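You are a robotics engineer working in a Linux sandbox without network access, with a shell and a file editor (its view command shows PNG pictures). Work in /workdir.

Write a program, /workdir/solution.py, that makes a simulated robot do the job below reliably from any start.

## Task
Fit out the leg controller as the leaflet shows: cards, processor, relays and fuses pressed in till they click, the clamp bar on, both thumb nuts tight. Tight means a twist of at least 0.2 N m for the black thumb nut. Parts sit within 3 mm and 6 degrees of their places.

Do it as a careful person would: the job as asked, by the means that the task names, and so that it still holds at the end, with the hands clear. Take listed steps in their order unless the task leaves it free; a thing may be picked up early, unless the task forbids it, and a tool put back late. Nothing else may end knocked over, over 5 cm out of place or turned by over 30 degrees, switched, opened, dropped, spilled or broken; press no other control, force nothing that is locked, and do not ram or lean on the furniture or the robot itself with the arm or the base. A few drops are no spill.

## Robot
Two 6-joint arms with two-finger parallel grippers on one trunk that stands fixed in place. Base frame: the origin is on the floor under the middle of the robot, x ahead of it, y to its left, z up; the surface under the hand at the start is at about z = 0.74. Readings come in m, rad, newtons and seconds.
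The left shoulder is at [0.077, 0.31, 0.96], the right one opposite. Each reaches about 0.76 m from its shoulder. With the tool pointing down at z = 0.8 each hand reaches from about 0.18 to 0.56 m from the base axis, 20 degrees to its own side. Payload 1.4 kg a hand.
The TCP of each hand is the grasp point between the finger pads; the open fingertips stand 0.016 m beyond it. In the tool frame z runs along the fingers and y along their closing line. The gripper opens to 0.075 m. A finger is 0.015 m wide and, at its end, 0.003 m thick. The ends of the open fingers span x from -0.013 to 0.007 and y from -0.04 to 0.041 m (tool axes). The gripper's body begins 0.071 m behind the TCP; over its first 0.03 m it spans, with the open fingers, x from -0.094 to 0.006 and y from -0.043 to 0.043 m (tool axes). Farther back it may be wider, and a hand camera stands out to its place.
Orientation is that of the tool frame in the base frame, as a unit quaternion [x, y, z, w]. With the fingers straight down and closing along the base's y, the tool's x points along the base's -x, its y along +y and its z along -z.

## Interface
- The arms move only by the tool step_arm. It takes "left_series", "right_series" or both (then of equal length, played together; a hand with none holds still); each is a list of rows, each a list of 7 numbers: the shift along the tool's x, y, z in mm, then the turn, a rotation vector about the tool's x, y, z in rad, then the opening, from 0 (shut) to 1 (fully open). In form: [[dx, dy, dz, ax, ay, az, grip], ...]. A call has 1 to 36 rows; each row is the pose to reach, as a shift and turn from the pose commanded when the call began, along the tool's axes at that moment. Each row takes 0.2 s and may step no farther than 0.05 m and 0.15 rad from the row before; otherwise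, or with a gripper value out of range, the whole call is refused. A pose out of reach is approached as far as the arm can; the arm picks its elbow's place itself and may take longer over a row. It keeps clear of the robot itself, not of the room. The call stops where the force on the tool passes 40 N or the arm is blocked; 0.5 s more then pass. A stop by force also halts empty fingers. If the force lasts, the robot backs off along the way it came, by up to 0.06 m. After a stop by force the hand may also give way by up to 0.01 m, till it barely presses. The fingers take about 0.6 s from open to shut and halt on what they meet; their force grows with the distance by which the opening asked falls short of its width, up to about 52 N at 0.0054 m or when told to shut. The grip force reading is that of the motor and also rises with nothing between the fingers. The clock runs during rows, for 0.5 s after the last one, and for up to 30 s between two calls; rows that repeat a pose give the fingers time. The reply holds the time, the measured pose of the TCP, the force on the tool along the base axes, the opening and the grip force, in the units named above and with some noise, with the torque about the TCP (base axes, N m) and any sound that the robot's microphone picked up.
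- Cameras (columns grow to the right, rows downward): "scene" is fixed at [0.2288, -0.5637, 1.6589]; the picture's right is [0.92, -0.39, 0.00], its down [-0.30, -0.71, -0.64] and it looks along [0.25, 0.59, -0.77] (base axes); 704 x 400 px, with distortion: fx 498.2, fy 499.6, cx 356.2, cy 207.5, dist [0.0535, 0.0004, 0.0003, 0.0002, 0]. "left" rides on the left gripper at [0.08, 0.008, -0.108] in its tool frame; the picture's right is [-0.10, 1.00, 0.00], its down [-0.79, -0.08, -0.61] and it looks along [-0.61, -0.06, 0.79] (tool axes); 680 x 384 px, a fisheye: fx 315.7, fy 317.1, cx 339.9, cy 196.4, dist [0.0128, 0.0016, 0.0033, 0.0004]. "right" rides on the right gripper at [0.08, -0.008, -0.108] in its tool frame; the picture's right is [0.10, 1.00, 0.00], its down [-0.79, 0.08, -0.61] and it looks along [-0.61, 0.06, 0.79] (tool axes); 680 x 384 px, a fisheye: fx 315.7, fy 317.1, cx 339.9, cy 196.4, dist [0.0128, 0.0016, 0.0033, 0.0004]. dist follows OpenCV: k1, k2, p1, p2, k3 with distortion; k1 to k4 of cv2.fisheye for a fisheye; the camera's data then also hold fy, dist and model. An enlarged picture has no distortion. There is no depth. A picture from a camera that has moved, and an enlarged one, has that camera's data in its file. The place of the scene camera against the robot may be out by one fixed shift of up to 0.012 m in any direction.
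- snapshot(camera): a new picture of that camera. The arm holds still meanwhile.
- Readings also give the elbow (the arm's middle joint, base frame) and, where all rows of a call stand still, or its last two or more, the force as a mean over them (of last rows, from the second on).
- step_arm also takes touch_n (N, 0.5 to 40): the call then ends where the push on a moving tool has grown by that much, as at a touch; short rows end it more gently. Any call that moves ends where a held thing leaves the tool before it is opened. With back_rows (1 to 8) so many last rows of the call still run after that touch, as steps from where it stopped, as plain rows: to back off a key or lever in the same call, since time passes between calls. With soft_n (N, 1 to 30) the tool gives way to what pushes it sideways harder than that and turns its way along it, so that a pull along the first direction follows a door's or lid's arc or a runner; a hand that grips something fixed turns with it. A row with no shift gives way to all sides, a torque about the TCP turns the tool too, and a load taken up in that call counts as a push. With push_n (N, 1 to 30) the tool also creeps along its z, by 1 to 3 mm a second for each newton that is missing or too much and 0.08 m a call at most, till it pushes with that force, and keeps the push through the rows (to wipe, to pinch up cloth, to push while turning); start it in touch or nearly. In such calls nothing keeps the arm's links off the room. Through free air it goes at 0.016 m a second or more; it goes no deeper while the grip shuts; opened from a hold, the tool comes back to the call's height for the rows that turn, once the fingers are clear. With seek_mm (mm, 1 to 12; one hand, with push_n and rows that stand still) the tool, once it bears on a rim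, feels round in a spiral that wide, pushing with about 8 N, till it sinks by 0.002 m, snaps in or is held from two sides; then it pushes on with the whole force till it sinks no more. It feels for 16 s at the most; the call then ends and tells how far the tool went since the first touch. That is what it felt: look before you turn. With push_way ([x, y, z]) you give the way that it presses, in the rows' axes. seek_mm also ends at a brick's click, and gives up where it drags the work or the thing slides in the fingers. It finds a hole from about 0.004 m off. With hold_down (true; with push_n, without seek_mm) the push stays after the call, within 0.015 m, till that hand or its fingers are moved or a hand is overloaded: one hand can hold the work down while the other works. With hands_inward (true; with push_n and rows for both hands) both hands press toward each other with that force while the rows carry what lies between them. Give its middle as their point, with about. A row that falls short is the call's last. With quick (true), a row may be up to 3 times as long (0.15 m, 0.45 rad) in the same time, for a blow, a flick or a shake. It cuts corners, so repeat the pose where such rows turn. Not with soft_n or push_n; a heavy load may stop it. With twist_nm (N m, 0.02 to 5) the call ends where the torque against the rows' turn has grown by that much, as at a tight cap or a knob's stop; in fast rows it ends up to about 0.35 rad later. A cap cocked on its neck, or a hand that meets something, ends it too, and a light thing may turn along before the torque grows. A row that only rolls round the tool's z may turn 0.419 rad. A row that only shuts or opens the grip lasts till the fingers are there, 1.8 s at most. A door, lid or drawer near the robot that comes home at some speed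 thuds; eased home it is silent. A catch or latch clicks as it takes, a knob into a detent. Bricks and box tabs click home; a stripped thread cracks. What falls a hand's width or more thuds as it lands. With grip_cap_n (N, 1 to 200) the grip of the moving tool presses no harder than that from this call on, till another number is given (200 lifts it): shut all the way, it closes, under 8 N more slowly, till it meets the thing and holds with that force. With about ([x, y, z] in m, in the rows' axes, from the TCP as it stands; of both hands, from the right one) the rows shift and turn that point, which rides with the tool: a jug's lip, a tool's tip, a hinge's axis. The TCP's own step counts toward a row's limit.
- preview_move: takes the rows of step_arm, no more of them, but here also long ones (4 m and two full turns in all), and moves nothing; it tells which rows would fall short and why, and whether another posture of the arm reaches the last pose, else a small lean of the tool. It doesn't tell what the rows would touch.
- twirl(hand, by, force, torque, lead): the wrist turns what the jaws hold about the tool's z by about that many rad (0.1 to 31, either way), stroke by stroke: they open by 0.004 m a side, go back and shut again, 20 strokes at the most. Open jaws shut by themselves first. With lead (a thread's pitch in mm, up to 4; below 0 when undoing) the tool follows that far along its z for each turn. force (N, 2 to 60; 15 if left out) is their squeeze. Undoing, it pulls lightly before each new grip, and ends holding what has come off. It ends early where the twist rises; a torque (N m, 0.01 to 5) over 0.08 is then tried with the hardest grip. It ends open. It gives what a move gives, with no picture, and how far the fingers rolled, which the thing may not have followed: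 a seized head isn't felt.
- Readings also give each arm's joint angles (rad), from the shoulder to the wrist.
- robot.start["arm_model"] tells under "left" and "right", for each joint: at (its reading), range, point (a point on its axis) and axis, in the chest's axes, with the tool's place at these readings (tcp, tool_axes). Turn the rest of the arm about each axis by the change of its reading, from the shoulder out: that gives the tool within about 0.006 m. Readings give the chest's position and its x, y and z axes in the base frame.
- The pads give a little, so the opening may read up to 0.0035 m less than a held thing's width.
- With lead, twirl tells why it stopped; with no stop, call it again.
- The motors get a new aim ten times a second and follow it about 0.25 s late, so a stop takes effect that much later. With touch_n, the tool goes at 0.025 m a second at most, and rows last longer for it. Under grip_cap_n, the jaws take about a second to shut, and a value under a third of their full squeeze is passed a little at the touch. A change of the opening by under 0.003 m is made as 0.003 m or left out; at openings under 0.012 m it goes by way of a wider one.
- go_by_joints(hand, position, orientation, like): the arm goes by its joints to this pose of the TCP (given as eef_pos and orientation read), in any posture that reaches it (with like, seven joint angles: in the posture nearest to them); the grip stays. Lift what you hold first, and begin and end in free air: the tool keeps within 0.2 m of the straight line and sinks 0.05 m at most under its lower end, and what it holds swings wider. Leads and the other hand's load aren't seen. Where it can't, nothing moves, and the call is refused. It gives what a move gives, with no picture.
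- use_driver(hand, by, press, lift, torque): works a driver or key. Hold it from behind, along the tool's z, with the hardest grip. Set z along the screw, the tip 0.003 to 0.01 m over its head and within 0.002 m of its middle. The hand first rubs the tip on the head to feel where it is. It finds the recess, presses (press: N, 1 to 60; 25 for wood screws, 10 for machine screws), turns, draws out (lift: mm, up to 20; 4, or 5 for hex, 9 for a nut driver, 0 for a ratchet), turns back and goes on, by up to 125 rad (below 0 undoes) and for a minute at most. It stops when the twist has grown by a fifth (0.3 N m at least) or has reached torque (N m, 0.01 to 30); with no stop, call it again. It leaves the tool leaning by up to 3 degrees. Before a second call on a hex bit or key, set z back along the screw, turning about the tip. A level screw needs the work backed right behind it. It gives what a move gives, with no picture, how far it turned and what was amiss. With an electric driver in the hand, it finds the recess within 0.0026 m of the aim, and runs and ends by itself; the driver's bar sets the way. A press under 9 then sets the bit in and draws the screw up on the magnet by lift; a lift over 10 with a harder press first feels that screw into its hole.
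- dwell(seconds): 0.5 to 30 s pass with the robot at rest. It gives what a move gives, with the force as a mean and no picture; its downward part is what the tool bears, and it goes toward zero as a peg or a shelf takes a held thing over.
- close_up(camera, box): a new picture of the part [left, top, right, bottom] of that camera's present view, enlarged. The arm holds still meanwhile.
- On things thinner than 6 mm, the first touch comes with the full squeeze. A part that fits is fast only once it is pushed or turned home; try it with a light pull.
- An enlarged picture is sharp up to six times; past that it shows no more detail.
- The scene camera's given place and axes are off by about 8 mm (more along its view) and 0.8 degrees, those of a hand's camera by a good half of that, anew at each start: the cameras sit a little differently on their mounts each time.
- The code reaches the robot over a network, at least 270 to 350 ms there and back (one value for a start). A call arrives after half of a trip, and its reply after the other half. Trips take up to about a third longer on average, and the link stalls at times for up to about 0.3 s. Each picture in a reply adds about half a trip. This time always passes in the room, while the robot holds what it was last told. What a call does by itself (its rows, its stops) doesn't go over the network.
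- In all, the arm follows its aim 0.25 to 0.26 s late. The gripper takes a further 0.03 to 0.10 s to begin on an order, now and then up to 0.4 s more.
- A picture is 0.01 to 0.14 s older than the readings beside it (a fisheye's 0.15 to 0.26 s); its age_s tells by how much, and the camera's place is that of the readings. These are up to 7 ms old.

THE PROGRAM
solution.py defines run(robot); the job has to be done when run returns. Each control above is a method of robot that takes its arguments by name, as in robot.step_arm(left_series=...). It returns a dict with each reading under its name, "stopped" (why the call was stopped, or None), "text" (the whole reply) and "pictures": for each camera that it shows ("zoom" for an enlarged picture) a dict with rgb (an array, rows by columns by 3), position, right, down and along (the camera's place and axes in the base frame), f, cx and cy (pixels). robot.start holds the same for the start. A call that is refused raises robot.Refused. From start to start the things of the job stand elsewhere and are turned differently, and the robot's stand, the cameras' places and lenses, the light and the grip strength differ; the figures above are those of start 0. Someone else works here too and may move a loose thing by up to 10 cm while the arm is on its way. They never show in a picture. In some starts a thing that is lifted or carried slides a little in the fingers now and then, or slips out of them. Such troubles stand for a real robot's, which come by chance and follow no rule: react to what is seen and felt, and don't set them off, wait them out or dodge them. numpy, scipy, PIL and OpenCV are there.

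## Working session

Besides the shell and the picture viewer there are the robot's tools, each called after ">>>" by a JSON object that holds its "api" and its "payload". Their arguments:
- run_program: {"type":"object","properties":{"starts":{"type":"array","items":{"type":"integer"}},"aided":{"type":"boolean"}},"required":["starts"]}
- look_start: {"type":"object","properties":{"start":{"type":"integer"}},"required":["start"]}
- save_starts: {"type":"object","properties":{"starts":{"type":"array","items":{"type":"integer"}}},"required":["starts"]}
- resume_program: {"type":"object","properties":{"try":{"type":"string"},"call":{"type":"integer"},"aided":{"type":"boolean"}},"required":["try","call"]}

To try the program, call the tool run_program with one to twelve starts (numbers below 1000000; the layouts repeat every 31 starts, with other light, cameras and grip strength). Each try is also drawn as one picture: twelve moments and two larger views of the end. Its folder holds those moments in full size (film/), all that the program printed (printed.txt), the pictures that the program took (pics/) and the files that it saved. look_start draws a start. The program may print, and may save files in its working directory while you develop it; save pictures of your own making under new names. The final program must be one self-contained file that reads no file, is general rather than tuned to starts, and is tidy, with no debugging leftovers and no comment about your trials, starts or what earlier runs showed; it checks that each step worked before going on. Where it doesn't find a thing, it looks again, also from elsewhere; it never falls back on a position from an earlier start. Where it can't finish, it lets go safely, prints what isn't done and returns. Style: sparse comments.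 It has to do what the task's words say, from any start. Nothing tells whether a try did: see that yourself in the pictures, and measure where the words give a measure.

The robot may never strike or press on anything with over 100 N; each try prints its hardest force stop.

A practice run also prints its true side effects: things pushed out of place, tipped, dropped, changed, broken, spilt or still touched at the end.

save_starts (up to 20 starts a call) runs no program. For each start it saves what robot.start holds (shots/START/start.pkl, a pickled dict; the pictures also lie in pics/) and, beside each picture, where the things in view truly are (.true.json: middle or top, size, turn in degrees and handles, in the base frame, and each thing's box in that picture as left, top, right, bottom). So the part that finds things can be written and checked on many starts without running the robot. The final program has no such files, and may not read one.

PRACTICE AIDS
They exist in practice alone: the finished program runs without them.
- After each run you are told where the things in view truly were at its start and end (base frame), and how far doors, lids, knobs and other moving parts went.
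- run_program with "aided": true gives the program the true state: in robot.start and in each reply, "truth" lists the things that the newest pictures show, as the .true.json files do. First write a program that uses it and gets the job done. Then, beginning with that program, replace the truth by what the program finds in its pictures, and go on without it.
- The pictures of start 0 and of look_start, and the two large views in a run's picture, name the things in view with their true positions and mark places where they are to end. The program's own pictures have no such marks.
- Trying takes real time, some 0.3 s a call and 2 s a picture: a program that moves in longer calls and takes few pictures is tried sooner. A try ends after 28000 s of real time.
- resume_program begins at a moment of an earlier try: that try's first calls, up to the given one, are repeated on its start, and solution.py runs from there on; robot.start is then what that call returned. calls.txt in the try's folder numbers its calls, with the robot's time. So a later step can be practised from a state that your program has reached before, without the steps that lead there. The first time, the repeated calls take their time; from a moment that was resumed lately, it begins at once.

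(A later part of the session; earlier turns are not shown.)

```bash
cd /workdir && cat src/40_arm.py
```

```text
# ---------------------------------------------------------------- the arms

HANDS = ('left', 'right')
SIDE = {'left': 1, 'right': -1}
DOWN = np.diag([-1.0, 1.0, -1.0])
FULL_GAP = 75.0
BASE_PLAY = 0.15 * DEG
JOINT_STIFFNESS = np.array([80, 80, 80, 10, 10, 10]) * 1000.0    # N mm / rad


class Trouble(Exception):
    """A step did not work as meant."""


class Awkward(Trouble):
    """A part cannot be fitted as it is held."""


class Lost(Trouble):
    """A part is no longer at `point`."""

    def __init__(self, text, point=None):
        super().__init__(text)
        self.point = point


def camera_pose(picture):
    u, _, v = np.linalg.svd(np.column_stack([picture['right'], picture['down'], picture['along']]))
    return pose(u @ v, np.array(picture['position']) * 1000)


def tool_pose(reply, hand):
    return pose(Rotation.from_quat(reply[hand + '_orientation']).as_matrix(),
                np.array(reply[hand + '_eef_pos']) * 1000)


class Estimate:
    """A Kalman filter over both arms' errors and the places of the things that lie flat on the table.

    Per arm: joint offsets, a shift of the whole arm, a shift of the tool, and the joints' passing play.
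    """
    OFFSET, SHIFT, TOOL, PLAY = slice(0, 6), slice(6, 9), slice(9, 12), slice(12, 18)
    PLAY_SD = np.array([0.1, 0.15, 0.25, 0.25, 0.15, 0.12]) * DEG
    BEND_SD = np.r_[np.array([0.05, 0.1, 0.1, 0.2, 0.15, 0.1]) * DEG, 1.0, 1.0, 1.2]
    MARKS = (CHASSIS, CARD_BOARD, FUSE_BOARD)

    def __init__(self):
        arm = np.r_[np.array([1, 1.2, 1.2, 3, 2, 4]) * DEG, 10, 10, 5, 1, 0.5, 1, self.PLAY_SD]
        self.x = np.zeros(45)
        self.P = np.diag(np.r_[arm, arm, np.ones(9)] ** 2)
        self.found = {}
        self.touched = False

    @staticmethod
    def of_arm(hand):
        return 18 * HANDS.index(hand) + np.arange(18)

    def of_mark(self, model):
        return 36 + 3 * self.MARKS.index(model) + np.arange(3)

    def place(self, model):
        turn, x, y = self.x[self.of_mark(model)]
        return pose(rot(EZ * turn), [x, y, TABLE])

    def add(self, model, T):
        i = self.of_mark(model)
        self.x[i] = yaw_of(T), T[0, 3], T[1, 3]
        self.fix(model)
        self.P[i, i] = (10 * DEG) ** 2, 40 ** 2, 40 ** 2
        self.found[model] = True

    def loosen(self, model, shift, turn):
        i = self.of_mark(model)
        self.P[i, i] += np.array([turn * DEG, shift, shift]) ** 2

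    def touch(self):
        """Work on the chassis may have shifted it."""
        self.touched = True
        self.loosen(CHASSIS, 0.5, 0.15)

    def fix(self, model):
        i = self.of_mark(model)
        self.P[i], self.P[:, i] = 0, 0

    def moved(self, hand, change):
        """After a move the joints' play is partly new, and the arm bends a little otherwise."""
        i = self.of_arm(hand)[:self.SHIFT.stop]
        self.P[i, i] += self.BEND_SD ** 2 * min(np.abs(change).max(), 1.0)
        i = self.of_arm(hand)[self.PLAY]
        keep = np.exp(-(np.abs(change) + 0.002) / 0.03)
        self.x[i] *= keep
        self.P[i] *= keep[:, None]
        self.P[:, i] *= keep
        self.P[i, i] += self.PLAY_SD ** 2 * (1 - keep ** 2)

    def jacobian(self, model, hand, q, at):
        """How a mark seems to turn about `at` and to shift, for each error, as that hand's camera sees it."""
        T, points, axes = fk(hand, q)
        J = np.zeros((6, len(self.x)))
        arm, (turn, x, y) = self.of_arm(hand), self.of_mark(model)
        J[:, arm[self.OFFSET]] = J[:, arm[self.PLAY]] = -np.vstack([axes.T, np.cross(axes, at - points).T])
        J[3:, arm[self.SHIFT]], J[3:, arm[self.TOOL]] = -np.eye(3), -T[:3, :3]
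        J[2, turn], J[3:, turn] = 1, np.cross(EZ, at - self.place(model)[:3, 3])
        J[3, x] = J[4, y] = 1
        return J

    def update(self, J, error, noise):
        S = J @ self.P @ J.T + noise
        K = self.P @ J.T @ np.linalg.inv(S)
        self.x += K @ error
        self.P -= K @ S @ K.T
        self.P = (self.P + self.P.T) / 2


class Arm:
    def __init__(self, robot, hand, estimate):
        self.robot, self.hand, self.estimate = robot, hand, estimate
        self.reading = self.aim = tool_pose(robot.start, hand)
        self.q = ik(hand, self.reading)[0]
        self.slack = 0.0
        self.mount = self.given_mount = inv(self.reading) @ camera_pose(robot.start['pictures'][hand])
        self.take(robot.start)
        self.opening = FULL_GAP
        self.heard = ''
        self.gain = np.ones(3)
        self.settled = self.adrift = False
        self.part = None

    def take(self, reply):
        self.gap = reply[self.hand + '_finger_gap'] * 1000
        self.angles = reply[self.hand + '_joint angles']
        self.force = np.array(reply.get(self.hand + '_mean force', reply[self.hand + '_contact_force']))
        self.twist = reply[self.hand + '_wrist_torque'][2]
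        self.note(tool_pose(reply, self.hand))

    def note(self, reading):
        q = ik(self.hand, reading)[0]
        self.slack = float(np.clip(self.slack - (q[0] - self.q[0]), -BASE_PLAY, BASE_PLAY))
        self.reading, self.q = reading, q

    def joint_error(self):
        x = self.estimate.x[self.estimate.of_arm(self.hand)]
        return x[Estimate.OFFSET] + x[Estimate.PLAY] + [self.slack, 0, 0, 0, 0, 0]

    def pose_at(self, q):
        """Where the tool truly is at these joint readings."""
        x = self.estimate.x[self.estimate.of_arm(self.hand)]
        T = fk(self.hand, q + self.joint_error())[0]
        return shifted(T, x[Estimate.SHIFT] + T[:3, :3] @ x[Estimate.TOOL])

    @property
    def pose(self):
        return self.pose_at(self.q)

    def joints(self, poses):
        """The joint readings that put the tool truly at these poses, and their margins."""
        x = self.estimate.x[self.estimate.of_arm(self.hand)]
        R, p = poses[:, :3, :3], poses[:, :3, 3]
        q, margin = ik_many(self.hand, R, p - x[Estimate.SHIFT] - R @ x[Estimate.TOOL], self.joint_error())
        return q, margin

    def joints_at(self, T):
        q, margin = self.joints(T[None])
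        return q[0], float(margin[0])

    def command(self, T):
        return fk(self.hand, self.joints_at(T)[0])[0]

    def rows(self, aims):
        back = inv(self.aim)
        grip = float(np.clip(self.opening / FULL_GAP, 0, 1))
        return [[*map(float, np.r_[(back @ T)[:3, 3], rotvec((back @ T)[:3, :3])]), grip] for T in aims]

    def after(self, reply, aim):
        """Take in the reply to a move; gives why it was stopped, if it was."""
        before = self.q
        self.take(reply)
        self.heard += str(reply.get('heard') or '')
        stopped = reply['stopped'] or ('stopped short' if 'hand out of reach' in reply['text'] else None)
        self.aim = self.reading if stopped else aim
        if stopped:
            self.adrift = 'is now the measured one' not in stopped
        self.estimate.moved(self.hand, self.q - before)
        DEBUG and (stopped or reply.get('heard')) and print('      !', stopped, reply.get('heard'))
        return stopped

    def send(self, aims, **options):
        return self.after(self.robot.step_arm(**{self.hand + '_series': self.rows(aims)}, **options), aims[-1])

    def allows(self, aims):
        return 'fall short' not in self.robot.preview_move(**{self.hand + '_series': self.rows(aims)})['text']

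    def play(self, aims, **options):
        """Run through commanded poses, in as many calls as it takes."""
        for i in range(0, len(aims), 36):
            stopped = self.send(aims[i:i + 36], **options)
            if stopped:
                raise Trouble(f'the {self.hand} arm was {stopped}')

    def straight(self, goal, pace, start=None):
        start = self.aim if start is None else start
        n = int(max(norm(goal[:3, 3] - start[:3, 3]) / pace, angle(goal[:3, :3], start[:3, :3]) / min(0.12, pace / 60)))
        return [between(start, goal, (i + 1) / (n + 1)) for i in range(n + 1)]

    @property
    def empty(self):
        return self.gap < 2.5

    @property
    def lead(self):
        return self.aim[:3, 3] - self.reading[:3, 3]

    def glide(self, T, stride, pace, within=1.0, tries=2):
        """Go to the true pose T in strides, each of which makes up for sag and friction; False if held up."""
        start, last, free = self.pose, self.q, None
        n = int(norm(T[:3, 3] - start[:3, 3]) / stride) + 1
        for k in range(1, n + tries + 1):
            q = self.joints_at(between(start, T, min(k / n, 1)))[0]
            goal = fk(self.hand, ik(self.hand, self.aim)[0] + q - last + 0.75 * (last - self.q))[0]
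            self.play(self.straight(goal, pace if k < n else pace / 2) + [goal])
            last, free = q, self.lead if free is None else free
            DEBUG > 1 and print('        glide', k, n, (self.pose[:3, 3] - between(start, T, min(k / n, 1))[:3, 3]).round(1), self.lead.round(1))
            if norm(self.lead - free) > 10:
                return False
            if k >= n and norm(self.pose[:3, 3] - T[:3, 3]) < within:
                break
        return True

    def feel(self, force, width):
        """Bear down and feel round for a hole; the command, which creeps meanwhile, is then set anew."""
        self.send([self.aim] * 2, push_n=force, seek_mm=width, push_way=[float(c) for c in -self.aim[2, :3]])
        self.aim = self.reading
        self.anchor()

    def pressing(self, T, force, at):
        """The command with which the tool, held at T, pushes down on the point `at` with that force."""
        q, force = self.joints_at(T)[0], -force * EZ
        torques = jacobian(self.hand, q).T @ np.r_[force, np.cross(at - T[:3, 3], force)]
        return fk(self.hand, q + torques / JOINT_STIFFNESS)[0]

    def push(self, T, force, at):
        goal = self.pressing(T, force, at)
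        self.play(self.straight(goal, 6) + [goal] * 2)

    def thrust(self, T, force, at):
        """Press down hard and ease off again in one call: the arm bends too far to be left so."""
        start, goal = self.aim, self.pressing(T, force, at)
        pace = max(9, norm(goal[:3, 3] - start[:3, 3]) / 16)
        return not self.send(self.straight(goal, pace) + [goal] * 4 + self.straight(start, 25, goal))

    def relax(self):
        self.play(self.straight(self.reading, 8) + [self.reading])

    def anchor(self):
        """Give the present aim as an absolute pose, where the robot may have changed the command by itself."""
        position, orientation = self.aim[:3, 3] / 1000, Rotation.from_matrix(self.aim[:3, :3]).as_quat()
        try:
            reply = self.robot.go_by_joints(hand=self.hand, position=position.tolist(),
                                            orientation=orientation.tolist(), like=self.angles)
            self.adrift = False
            self.after(reply, self.aim)
        except self.robot.Refused:
            self.adrift = True
        DEBUG and print('      anchored', self.lead.round(1), round(angle(self.aim[:3, :3], self.reading[:3, :3]) / DEG, 1))

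    def sweep(self, goals, hold=0):
        """Move joint by joint through the given joint readings, slowing down at the end."""
        if self.adrift:
            self.anchor()
        way = [ik(self.hand, self.aim)[0]]
        for goal in goals:
            way += list(np.linspace(way[-1], goal, int(np.abs(goal - way[-1]).max() / 0.008) + 2)[1:])
        aims, last, pace = [fk(self.hand, way[-1])[0]], way[-1], 0.12
        for q in way[-2:0:-1]:
            T = fk(self.hand, q)[0]
            elbow = abs(q[2] - last[2]) / np.interp(q[2], [0.6, 1.1], [0.03, 0.15])
            if max(norm(T[:3, 3] - aims[-1][:3, 3]) / 34, angle(T[:3, :3], aims[-1][:3, :3]) / 0.115, elbow) > pace:
                aims.append(T)
                last, pace = q, min(1.0, pace * 1.8)
        self.play(aims[::-1] + aims[:1] * hold)
        if self.adrift or norm(self.lead) > 14:
            self.anchor()

    def grip(self, opening, cap=200):
        self.opening = min(opening, FULL_GAP)
        self.play([self.aim], grip_cap_n=cap)

    def screens(self):
        return [(gripper_model(round(self.gap * 2) / 2), inv(self.mount))]

    def look(self, point=None, radius=None):
        """An enlarged picture of what lies within `radius` of a point, or of all that the camera can give."""
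        uv, half = np.array([340.0, 194.0]), 190
        if point is not None:
            v = apply(inv(self.pose @ self.mount), point)
            uv += 316 * math.atan2(math.hypot(v[0], v[1]), v[2]) * unit(v[:2])
            half = int(np.clip(316 * math.atan2(radius, norm(v)), 57, 190))
        u, v = np.clip(uv, half, [680 - half, 384 - half])
        reply = self.robot.close_up(camera=self.hand, box=[int(c) for c in (u - half, v - half, u + half, v + half)])
        self.heard += str(reply.get('heard') or '')
        picture = reply['pictures']['zoom']
        self.given = camera_pose(picture)
        self.note(self.given @ inv(self.given_mount))
        view = View(picture, self.pose @ self.mount, self.gain, self.screens())
        view.arm, view.q = self, self.q
        if point is not None:
            view.distance = min(view.distance, norm(point - view.T[:3, 3]))
        return view

    def calibrate(self):
        """Find where the camera truly sits by looking at the open fingers."""
        self.opening = FULL_GAP
        self.play([self.aim] * 6)
        reading = self.reading
        view = self.look()
        self.given_mount = inv(reading) @ self.given
        self.note(reading)
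        view.T, view.screens = self.mount, []
        fit = fit_pose(gripper_model(round(self.gap, 1)), np.eye(4), [view], error=14, held=stiffness(0.5, 6), count=500)
        if fit.quality > 0.5:
            self.mount = inv(fit.T) @ self.mount
        return fit.quality > 0.5

    def correct(self, model, fit, view, pull=None):
        """Take a fit of a mark into the estimate; `pull` is the information that drew the fit to its known place."""
        known = self.estimate.place(model)
        centre = apply(known, model.centre)
        J = self.estimate.jacobian(model, self.hand, view.q + self.joint_error(), centre)
        noise = np.linalg.inv(fit.info + stiffness(30, 300))
        off = np.r_[rotvec(fit.T[:3, :3] @ known[:3, :3].T), fit.centre - centre]
        if pull is not None:
            off += noise @ pull @ off
        floor = stiffness(0.03, 0.05) if model is CHASSIS else stiffness(0.3, 0.4)
        self.estimate.update(J, off, noise + np.linalg.inv(floor))
        view.T = self.pose_at(view.q) @ self.mount

    def locate(self, model, view, others=()):
        """Correct the estimate, and the view's pose, by a mark as the view shows it."""
        known = self.estimate.place(model)
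        centre = apply(known, model.centre)
        J = self.estimate.jacobian(model, self.hand, view.q + self.joint_error(), centre)
        doubt = J @ self.estimate.P @ J.T
        error = 3 * math.sqrt(np.trace(doubt[3:, 3:]) / 2 + np.trace(doubt[:3, :3]) * 50 ** 2)
        held = np.linalg.inv(doubt * 4)
        fit = fit_pose(model, known, [view], others, np.clip(error, 2.5, 16), held=held, count=500)
        if model is CHASSIS and fit.quality < 0.45 and fit.seen > 100 and self.estimate.touched:
            starts = [shifted(known, [x, y, 0]) for x in (-14, -7, 0, 7, 14) for y in (-14, -7, 0, 7, 14)]
            pushed = best_fit(model, starts, [view], others, 6, held=stiffness([0.4, 0.4, 3], [6, 6, 1.5]), count=400)
            DEBUG and print('      pushed?', round(fit.quality, 2), round(pushed.quality, 2), (pushed.centre - centre).round(1))
            if pushed.quality > max(fit.quality + 0.1, 0.42) and pushed.seen > 100:
                self.estimate.loosen(model, 12, 3)
                self.correct(model, pushed, view)
                return pushed
        if fit.quality > (0.28 if model is CHASSIS else 0.4) and fit.seen > 50:
            self.correct(model, fit, view, held)
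        return fit
```

```bash
cd /workdir && cat src/70_job.py src/80_run.py
```

```text
# ---------------------------------------------------------------- the job

class Fitter(Handler):
    def free_seats(self, kind):
        taken = [p.seat[:3, 3] for p in self.world.parts if p.seat is not None]
        return [seat for seat in kind.seats if all(norm(seat[:3, 3] - t) > 1 for t in taken)]

    def route(self, part, seats):
        return Route(self.arms, self.heights(part), part.kind, [self.world.chassis @ seat for seat in seats],
                     self.failed[part.kind])

    def choose(self, kind):
        """The loose part of that kind that is to be fitted next, looked at closely."""
        world = self.world
        for _ in range(2):
            if not world.loose(kind):
                self.survey()
        if not world.loose(kind):
            raise Trouble(f'no {kind.name} was found')
        part = min(world.loose(kind), key=lambda p: (not world.over_chassis(p.centre), len(p.tried), -p.centre[2]))
        self.inspect(part)
        return part

    def fetch(self, part, seats):
        for drags_left in (2, 1, 0):
            heights = self.heights(part)
            part.T = heights.settled(part.model, part.T)
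            cost, arm, grasp = self.route(part, seats).start(part, heights, part.tried)
            DEBUG and print('  plan', part.kind.name, round(cost, 1), arm and (arm.hand, fmt(grasp.T), float(grasp.width), fmt(part.T @ grasp.T)))
            if (arm and len(part.tried) < 3) or not (drags_left and self.drag(part)):
                break
            self.inspect(part)
        if arm is None:
            part.tried.append(np.eye(4))
            raise Trouble(f'the {part.kind.name} cannot be gripped')
        self.pick(part, arm, grasp)

    def bring(self, part, seats):
        """Hand the part on till it is held so that it can go onto a seat; gives that seat."""
        kind = part.kind
        route = self.route(part, seats)
        for _ in range(8):
            T = inv(part.held)
            lever = norm((T[:3, 3] + 8 * T[:3, 2])[:2] * (1 - T[:2, 1] ** 2))
            hold = Grasps(T[None], *np.array([[part.width], [0], [lever], [0]]))
            direct = np.minimum(route.seat_costs(part.arm, hold), route.seat_costs(part.arm, hold, 3) + 2)[:, :, 0]
            direct += route.shunning(part.arm, hold)
            cost, _, grasp, place = route.handover(part.arm, hold, direct.min())
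            DEBUG and print('  bring', part.arm.hand, round(direct.min(), 1), round(cost, 1), grasp is not None and (fmt(grasp.T), fmt(place)))
            if grasp is not None:
                self.hand_over(part, grasp, place)
            elif np.isfinite(cost):
                i, k = np.unravel_index(direct.argmin(), direct.shape)
                part.held = part.held @ inv(kind.symmetries[k])
                return seats[i]
            else:
                break
        raise Awkward(f'the {kind.name} is held awkwardly')

    def tool_at(self, part, seat, offset):
        return self.world.chassis @ seat @ pose(None, offset) @ inv(part.held)

    def to_seat(self, part, seat):
        """The part's pose in its seat's frame."""
        return part.kind.nearest(inv(self.world.chassis @ seat) @ part.pose, np.eye(4))

    def stands_in(self, part, seat):
        T = self.to_seat(part, seat)
        return norm(T[:2, 3]) < 3.5 and -4 < T[2, 3] < part.kind.travel - 1.5 and angle(T[:3, :3], np.eye(3)) < 10 * DEG

    def watch(self, part, seat, track=True):
        """Look how the held part stands to its seat; gives its offset."""
        if part.arm.empty:
            self.lose(part, 'has left the fingers')
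        view = self.look(part.arm, apply(self.world.chassis @ seat, [0, 0, 10]), 80 + part.model.radius)
        if track:
            self.track(part, view)
        DEBUG and print('    offset', fmt(self.to_seat(part, seat)))
        return self.to_seat(part, seat)[:3, 3]

    def hover(self, part, seat):
        self.park(self.other(part.arm))
        self.go(part.arm, self.tool_at(part, seat, [0, 0, part.kind.travel + 25]))
        self.watch(part, seat)

    def land(self, part, seat, aside):
        """Lower the part into its seat's mouth, or lightly onto the rim."""
        arm, top = part.arm, part.kind.travel
        arm.glide(self.tool_at(part, seat, [*aside, top + 10]), 9, 4, within=2.5, tries=1)
        self.watch(part, seat)
        arm.glide(self.tool_at(part, seat, [*aside, top + 2]), 4.5, 2, within=1.2)
        arm.glide(self.tool_at(part, seat, [*aside, top - 2]), 2.2, 2, tries=0)
        self.world.estimate.touch()
        DEBUG and print('    landed', fmt(self.to_seat(part, seat)), aside)

    def bear(self, part, seat, offset, force):
        part.arm.push(self.tool_at(part, seat, offset), force, (self.world.chassis @ seat)[:3, 3])

    def lift_off(self, part, seat):
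        """Raise the part from its seat; False if the seat holds on to it."""
        part.arm.relax()
        x, y, _ = self.to_seat(part, seat)[:3, 3]
        return part.arm.glide(self.tool_at(part, seat, [x, y, part.kind.travel + 14]), 6, 3, tries=0)

    def enter(self, part, seat, aside, drifts):
        """Bear on the part, and feel round if need be; gives whether it has sunk into its slots.

        If it stays on the rim, how far it has drifted from where it seemed to land is added to `drifts`.
        """
        arm, kind, heights, landed = part.arm, part.kind, [], self.to_seat(part, seat)[:2, 3]
        for feeling in (False, True):
            self.bear(part, seat, [*aside, kind.travel - 2], 8)
            if feeling:
                arm.feel(10, 3 if kind is PROCESSORS else 4)
            else:
                arm.relax()
            *off, height = self.watch(part, seat, track=False)
            if 'snap' in arm.heard or (norm(off) < 5 and -4 < height < kind.mouth):
                return True
            if height < -6:
                raise Awkward(f'the {kind.name} is not held as it seemed')
            if norm(off) > 6:
                return False
            heights.append(height)
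            drifts.append(off - landed)
        self.rests_at(part, min(heights) - kind.travel + 0.3)
        return False

    def rests_at(self, part, excess):
        """A part on the rim that seems too high is farther from the camera than it looked."""
        way = unit((part.arm.pose @ part.arm.mount)[:3, 3] - part.centre)
        shift = np.clip(excess * way[2] / (way[2] ** 2 + 0.15), -3, 3)
        DEBUG and print('    rests', round(excess, 1), round(shift, 1))
        part.held = inv(part.arm.pose) @ shifted(part.pose, -shift * way)

    def press(self, arm, T, at):
        """Push harder and harder till a click is heard; gives whether it was."""
        for force in (13, 16, 19, 22, 25):
            if 'snap' in arm.heard or not arm.thrust(T, force, at):
                break
            DEBUG and print('    press', force, fmt(inv(T) @ arm.pose))
        arm.relax()
        return 'snap' in arm.heard

    def plug_in(self, part, seat):
        """Set the part into its slots and press it; gives whether it has clicked."""
        arm, aside, drifts = part.arm, np.zeros(2), [np.zeros(2)]
        arm.heard = ''
        for attempt in range(5):
            self.land(part, seat, aside)
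            if self.enter(part, seat, aside, drifts):
                if self.press(arm, self.tool_at(part, seat, [0, 0, 1]), (self.world.chassis @ seat)[:3, 3]):
                    return True
                if self.watch(part, seat)[2] < part.kind.mouth - 0.7 and self.stands_in(part, seat):
                    return False
            if not self.lift_off(part, seat):
                return False
            aside = self.random.uniform(-1, 1, 2) * [1.0, 1.8] * min(attempt / 3, 1)
            aside -= np.clip(np.mean(drifts, 0), -2, 2)
        raise Awkward(f'the {part.kind.name} does not find its slots')

    def push_home(self, part, seat):
        """Press a part that stands in its slots with the shut fingertips; gives whether it has clicked."""
        rise = max(self.to_seat(part, seat)[2, 3], 0)
        crown = apply(self.world.chassis @ seat, part.kind.crown)
        arm, T = fingertip_pose(self.arms, self.heights(part), crown)
        if arm is None:
            raise Trouble(f'the {part.kind.name} cannot be pressed from above')
        self.park(self.other(arm))
        arm.opening, arm.heard = 0.0, ''
        self.go(arm, shifted(T, (rise + 30) * EZ))
        for height, stride in ((12, 9), (2, 5)):
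            self.look(arm, crown, 100)
            arm.glide(shifted(T, (rise + height) * EZ), stride, 3, within=2)
        self.world.estimate.touch()
        arm.push(shifted(T, rise * EZ), 8, crown)
        clicked = self.press(arm, shifted(T, EZ), crown)
        self.withdraw(arm, EZ, 35)
        return clicked

    def lay_bar(self, part, seat):
        """Put the bar down over both studs."""
        arm = part.arm
        for aside in (0, 0, 2.5, -2.5, 5, -5):
            self.land(part, seat, [aside, 0])
            arm.feel(8, 3)
            height = self.watch(part, seat)[2]
            if 3 < height < part.kind.travel - 4:
                self.bear(part, seat, [0, 0, 0], 6)
                height = self.watch(part, seat)[2]
                arm.relax()
            ends = apply(self.to_seat(part, seat), [(x, 0, 0) for x, _ in POSTS])
            if height < 3.5 and ends[:, 2].max() < 9:
                return
            self.withdraw(arm, EZ, part.kind.travel + 22 - min(ends[:, 2]))
        self.failed[BARS].append((arm.hand, inv(part.held)))
        raise Trouble('the clamp bar does not go over the studs')

    def start_nut(self, part, seat):
        """Slip a nut over the end of its stud."""
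        arm, aside = part.arm, np.zeros(2)
        for _ in range(4):
            self.land(part, seat, aside)
            self.bear(part, seat, [*aside, part.kind.travel - 2], 5)
            arm.feel(8, 3)
            *off, height = self.watch(part, seat, track=False)
            if (norm(off) < 3.5 and 0 < height < part.kind.travel - 2.5) or not self.lift_off(part, seat):
                return
            aside = self.random.uniform(-1.2, 1.2, 2)
        self.failed[NUTS].append((arm.hand, inv(part.held)))
        raise Trouble('the thumb nut does not go onto its stud')

    def nut_height(self, part, seat, arm):
        """Look how high a nut stands on its stud."""
        self.world.estimate.touch()
        view = self.look(arm, part.centre, 100)
        rise = self.to_seat(part, seat)[2, 3]
        part.T = self.sight(part, self.world.chassis @ seat @ pose(None, rise * EZ), view, 3, (0.2, 0.2, 1))
        if not self.stands_in(part, seat):
            raise Trouble('the thumb nut is not on its stud')
        DEBUG and print('    nut', fmt(self.to_seat(part, seat)))
        return self.to_seat(part, seat)[2, 3]

    def wrench(self, arm, aims):
        """Turn step by step with the full grip, till the twist has come up to the mark twice; gives the twists."""
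        arm.grip(0)
        twists = []
        for T in aims:
            if arm.send([T] * 3):
                break
            twists.append(arm.twist)
            if sum(twist > NUT_TWIST for twist in twists) == 2:
                break
        DEBUG and print('    twists', np.round(twists, 2).tolist())
        return np.array(twists)

    def tighten(self, part, seat):
        """Run a nut down with a grip that slips at the end, then pull it tight; gives whether it is."""
        arm, stroke = nut_strokes(self.arms, self.heights(part), self.world.chassis @ seat)
        stroke, rise = inv(self.world.chassis @ seat) @ stroke, self.to_seat(part, seat)[2, 3]
        drop = PITCH * (len(stroke) - 1) * STROKE_STEP / (2 * math.pi)
        DEBUG and print('    tighten', arm.hand, len(stroke), fmt(stroke[0]))

        def poses(lift=0):
            return self.world.chassis @ seat @ pose(None, (max(rise - 1, 0) + lift) * EZ) @ stroke

        self.park(self.other(arm))
        arm.opening = NUT_WIDTH + 18
        self.go(arm, poses(40)[0])
        rise = first_rise = self.nut_height(part, seat, arm)
        arm.glide(poses(15)[0], 9, 4, within=2.5, tries=1)
        down = tight = slipped = False
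        for k in range(int((first_rise + 4) / drop) + 4):
            if k % 3 == 0 or slipped:
                rise = self.nut_height(part, seat, arm)
            if not arm.glide(poses()[0], 8, 3, within=1.5):
                raise Trouble('the fingers did not get round the thumb nut')
            aims = [arm.command(T) for T in poses()]
            if down or k * drop > first_rise + 2:
                twists = self.wrench(arm, aims[1:] + aims[-1:] * 2)
                down = twists[-2:].sum() > 2 * FREE_TWIST
                tight = (twists > NUT_TWIST).sum() == 2 and twists[1:].min() > FREE_TWIST
            else:
                arm.grip(0, cap=25)
                down = bool(arm.send(aims + aims[-1:] * 2)) or arm.twist > FREE_TWIST
                DEBUG and print('    stroke', k, round(rise, 1), round(arm.gap, 1), arm.twist, down)
            slipped = arm.gap < NUT_WIDTH - 4
            down |= slipped
            arm.relax()
            if slipped:
                self.withdraw(arm, EZ, 20)
            arm.grip(NUT_WIDTH + 18)
            if tight:
                break
            rise -= drop * (not down)
            turn = int(np.argmin([angle(T[:3, :3], arm.aim[:3, :3]) for T in aims]))
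            back = [arm.command(T) for T in poses(20 * slipped)[turn::-1]]
            arm.play(back + back[-1:])
        self.withdraw(arm, EZ, 30)
        return tight and self.nut_height(part, seat, arm) < 2.8

    def finish(self, part, seats):
        """Bring home a part that has been left standing in one of the seats; gives whether it is home now."""
        kind = part.kind
        for seat in seats:
            DEBUG and norm(self.to_seat(part, seat)[:3, 3]) < 30 and print('  stands', fmt(self.to_seat(part, seat)))
            if self.stands_in(part, seat):
                if kind is BARS:
                    home = np.abs(apply(self.to_seat(part, seat), [(x, 0, 0) for x, _ in POSTS])[:, 2]).max() < 4
                elif kind is NUTS:
                    home = self.tighten(part, seat)
                else:
                    home = self.push_home(part, seat)
                    if not home:
                        self.inspect(part)
                        home = norm(self.to_seat(part, seat)[:3, 3]) < 1.5
                part.seat = seat if home else None
        return part.seat is not None

    def fit(self, kind):
        """Put one part of that kind in its place."""
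        seats = self.free_seats(kind)
        part = next((arm.part for arm in self.arms if arm.part), None) or self.choose(kind)
        if not part.arm:
            if self.finish(part, seats):
                return
            self.fetch(part, seats)
        seat = self.bring(part, seats)
        self.hover(part, seat)
        clicked = {BARS: self.lay_bar, NUTS: self.start_nut}.get(kind, self.plug_in)(part, seat)
        if clicked:
            part.seat = seat
        self.let_go(part.arm, part.width)
        if not clicked:
            self.inspect(part)
            if not self.finish(part, seats):
                raise Trouble(f'the {kind.name} is not home')

    def regain(self, trouble, start_over):
        """Bring the hands into free air and find out how things stand."""
        for arm in self.arms:
            arm.relax()
            if not arm.part and arm.opening < arm.gap - 1:
                arm.grip(arm.gap + 2 * RELEASE)
        self.part_hands()
        for arm in self.arms:
            if self.heights().above(self.cloud(arm, arm.pose[None]), 14).min() < 12:
                self.withdraw(arm, EZ if arm.part else way_up(arm.pose), 40)
                arm.play([arm.aim] * 2)
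        if isinstance(trouble, Lost):
            self.search_near(trouble.point, 110)
        for part in [arm.part for arm in self.arms if arm.part]:
            if start_over or isinstance(trouble, Awkward):
                self.failed[part.kind].append((part.arm.hand, inv(part.held)))
                self.set_down(part)
            else:
                self.check_hold(part)

    def clear_away(self):
        """Lay down whatever is still held, and draw both hands back."""
        for arm in self.arms:
            if arm.part:
                self.set_down(arm.part)
        for arm in self.arms:
            self.park(arm)

    def persist(self, action, *args):
        """Do a step, and try again after whatever goes wrong; gives whether it is done."""
        for attempt in range(18):
            try:
                if self.trouble:
                    self.regain(self.trouble, attempt % 5 == 4)
                    self.trouble = None
                action(*args)
                return True
            except Exception as error:
                DEBUG and print('TROUBLE', type(error).__name__, error, '' if isinstance(error, Trouble) else traceback.format_exc()[-700:])
                self.trouble = error
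        print('Giving up:', self.trouble)
        return False
def run(robot):
    fitter = Fitter(robot)
    left = [kind for kind in KINDS for _ in kind.seats]
    if fitter.persist(fitter.ready) and fitter.persist(fitter.survey):
        while left and fitter.persist(fitter.fit, left[0]):
            left.pop(0)
    fitter.persist(fitter.clear_away)
    print('Not done: ' + ', '.join(kind.name for kind in left) if left else 'The leg controller is fitted out.')
```

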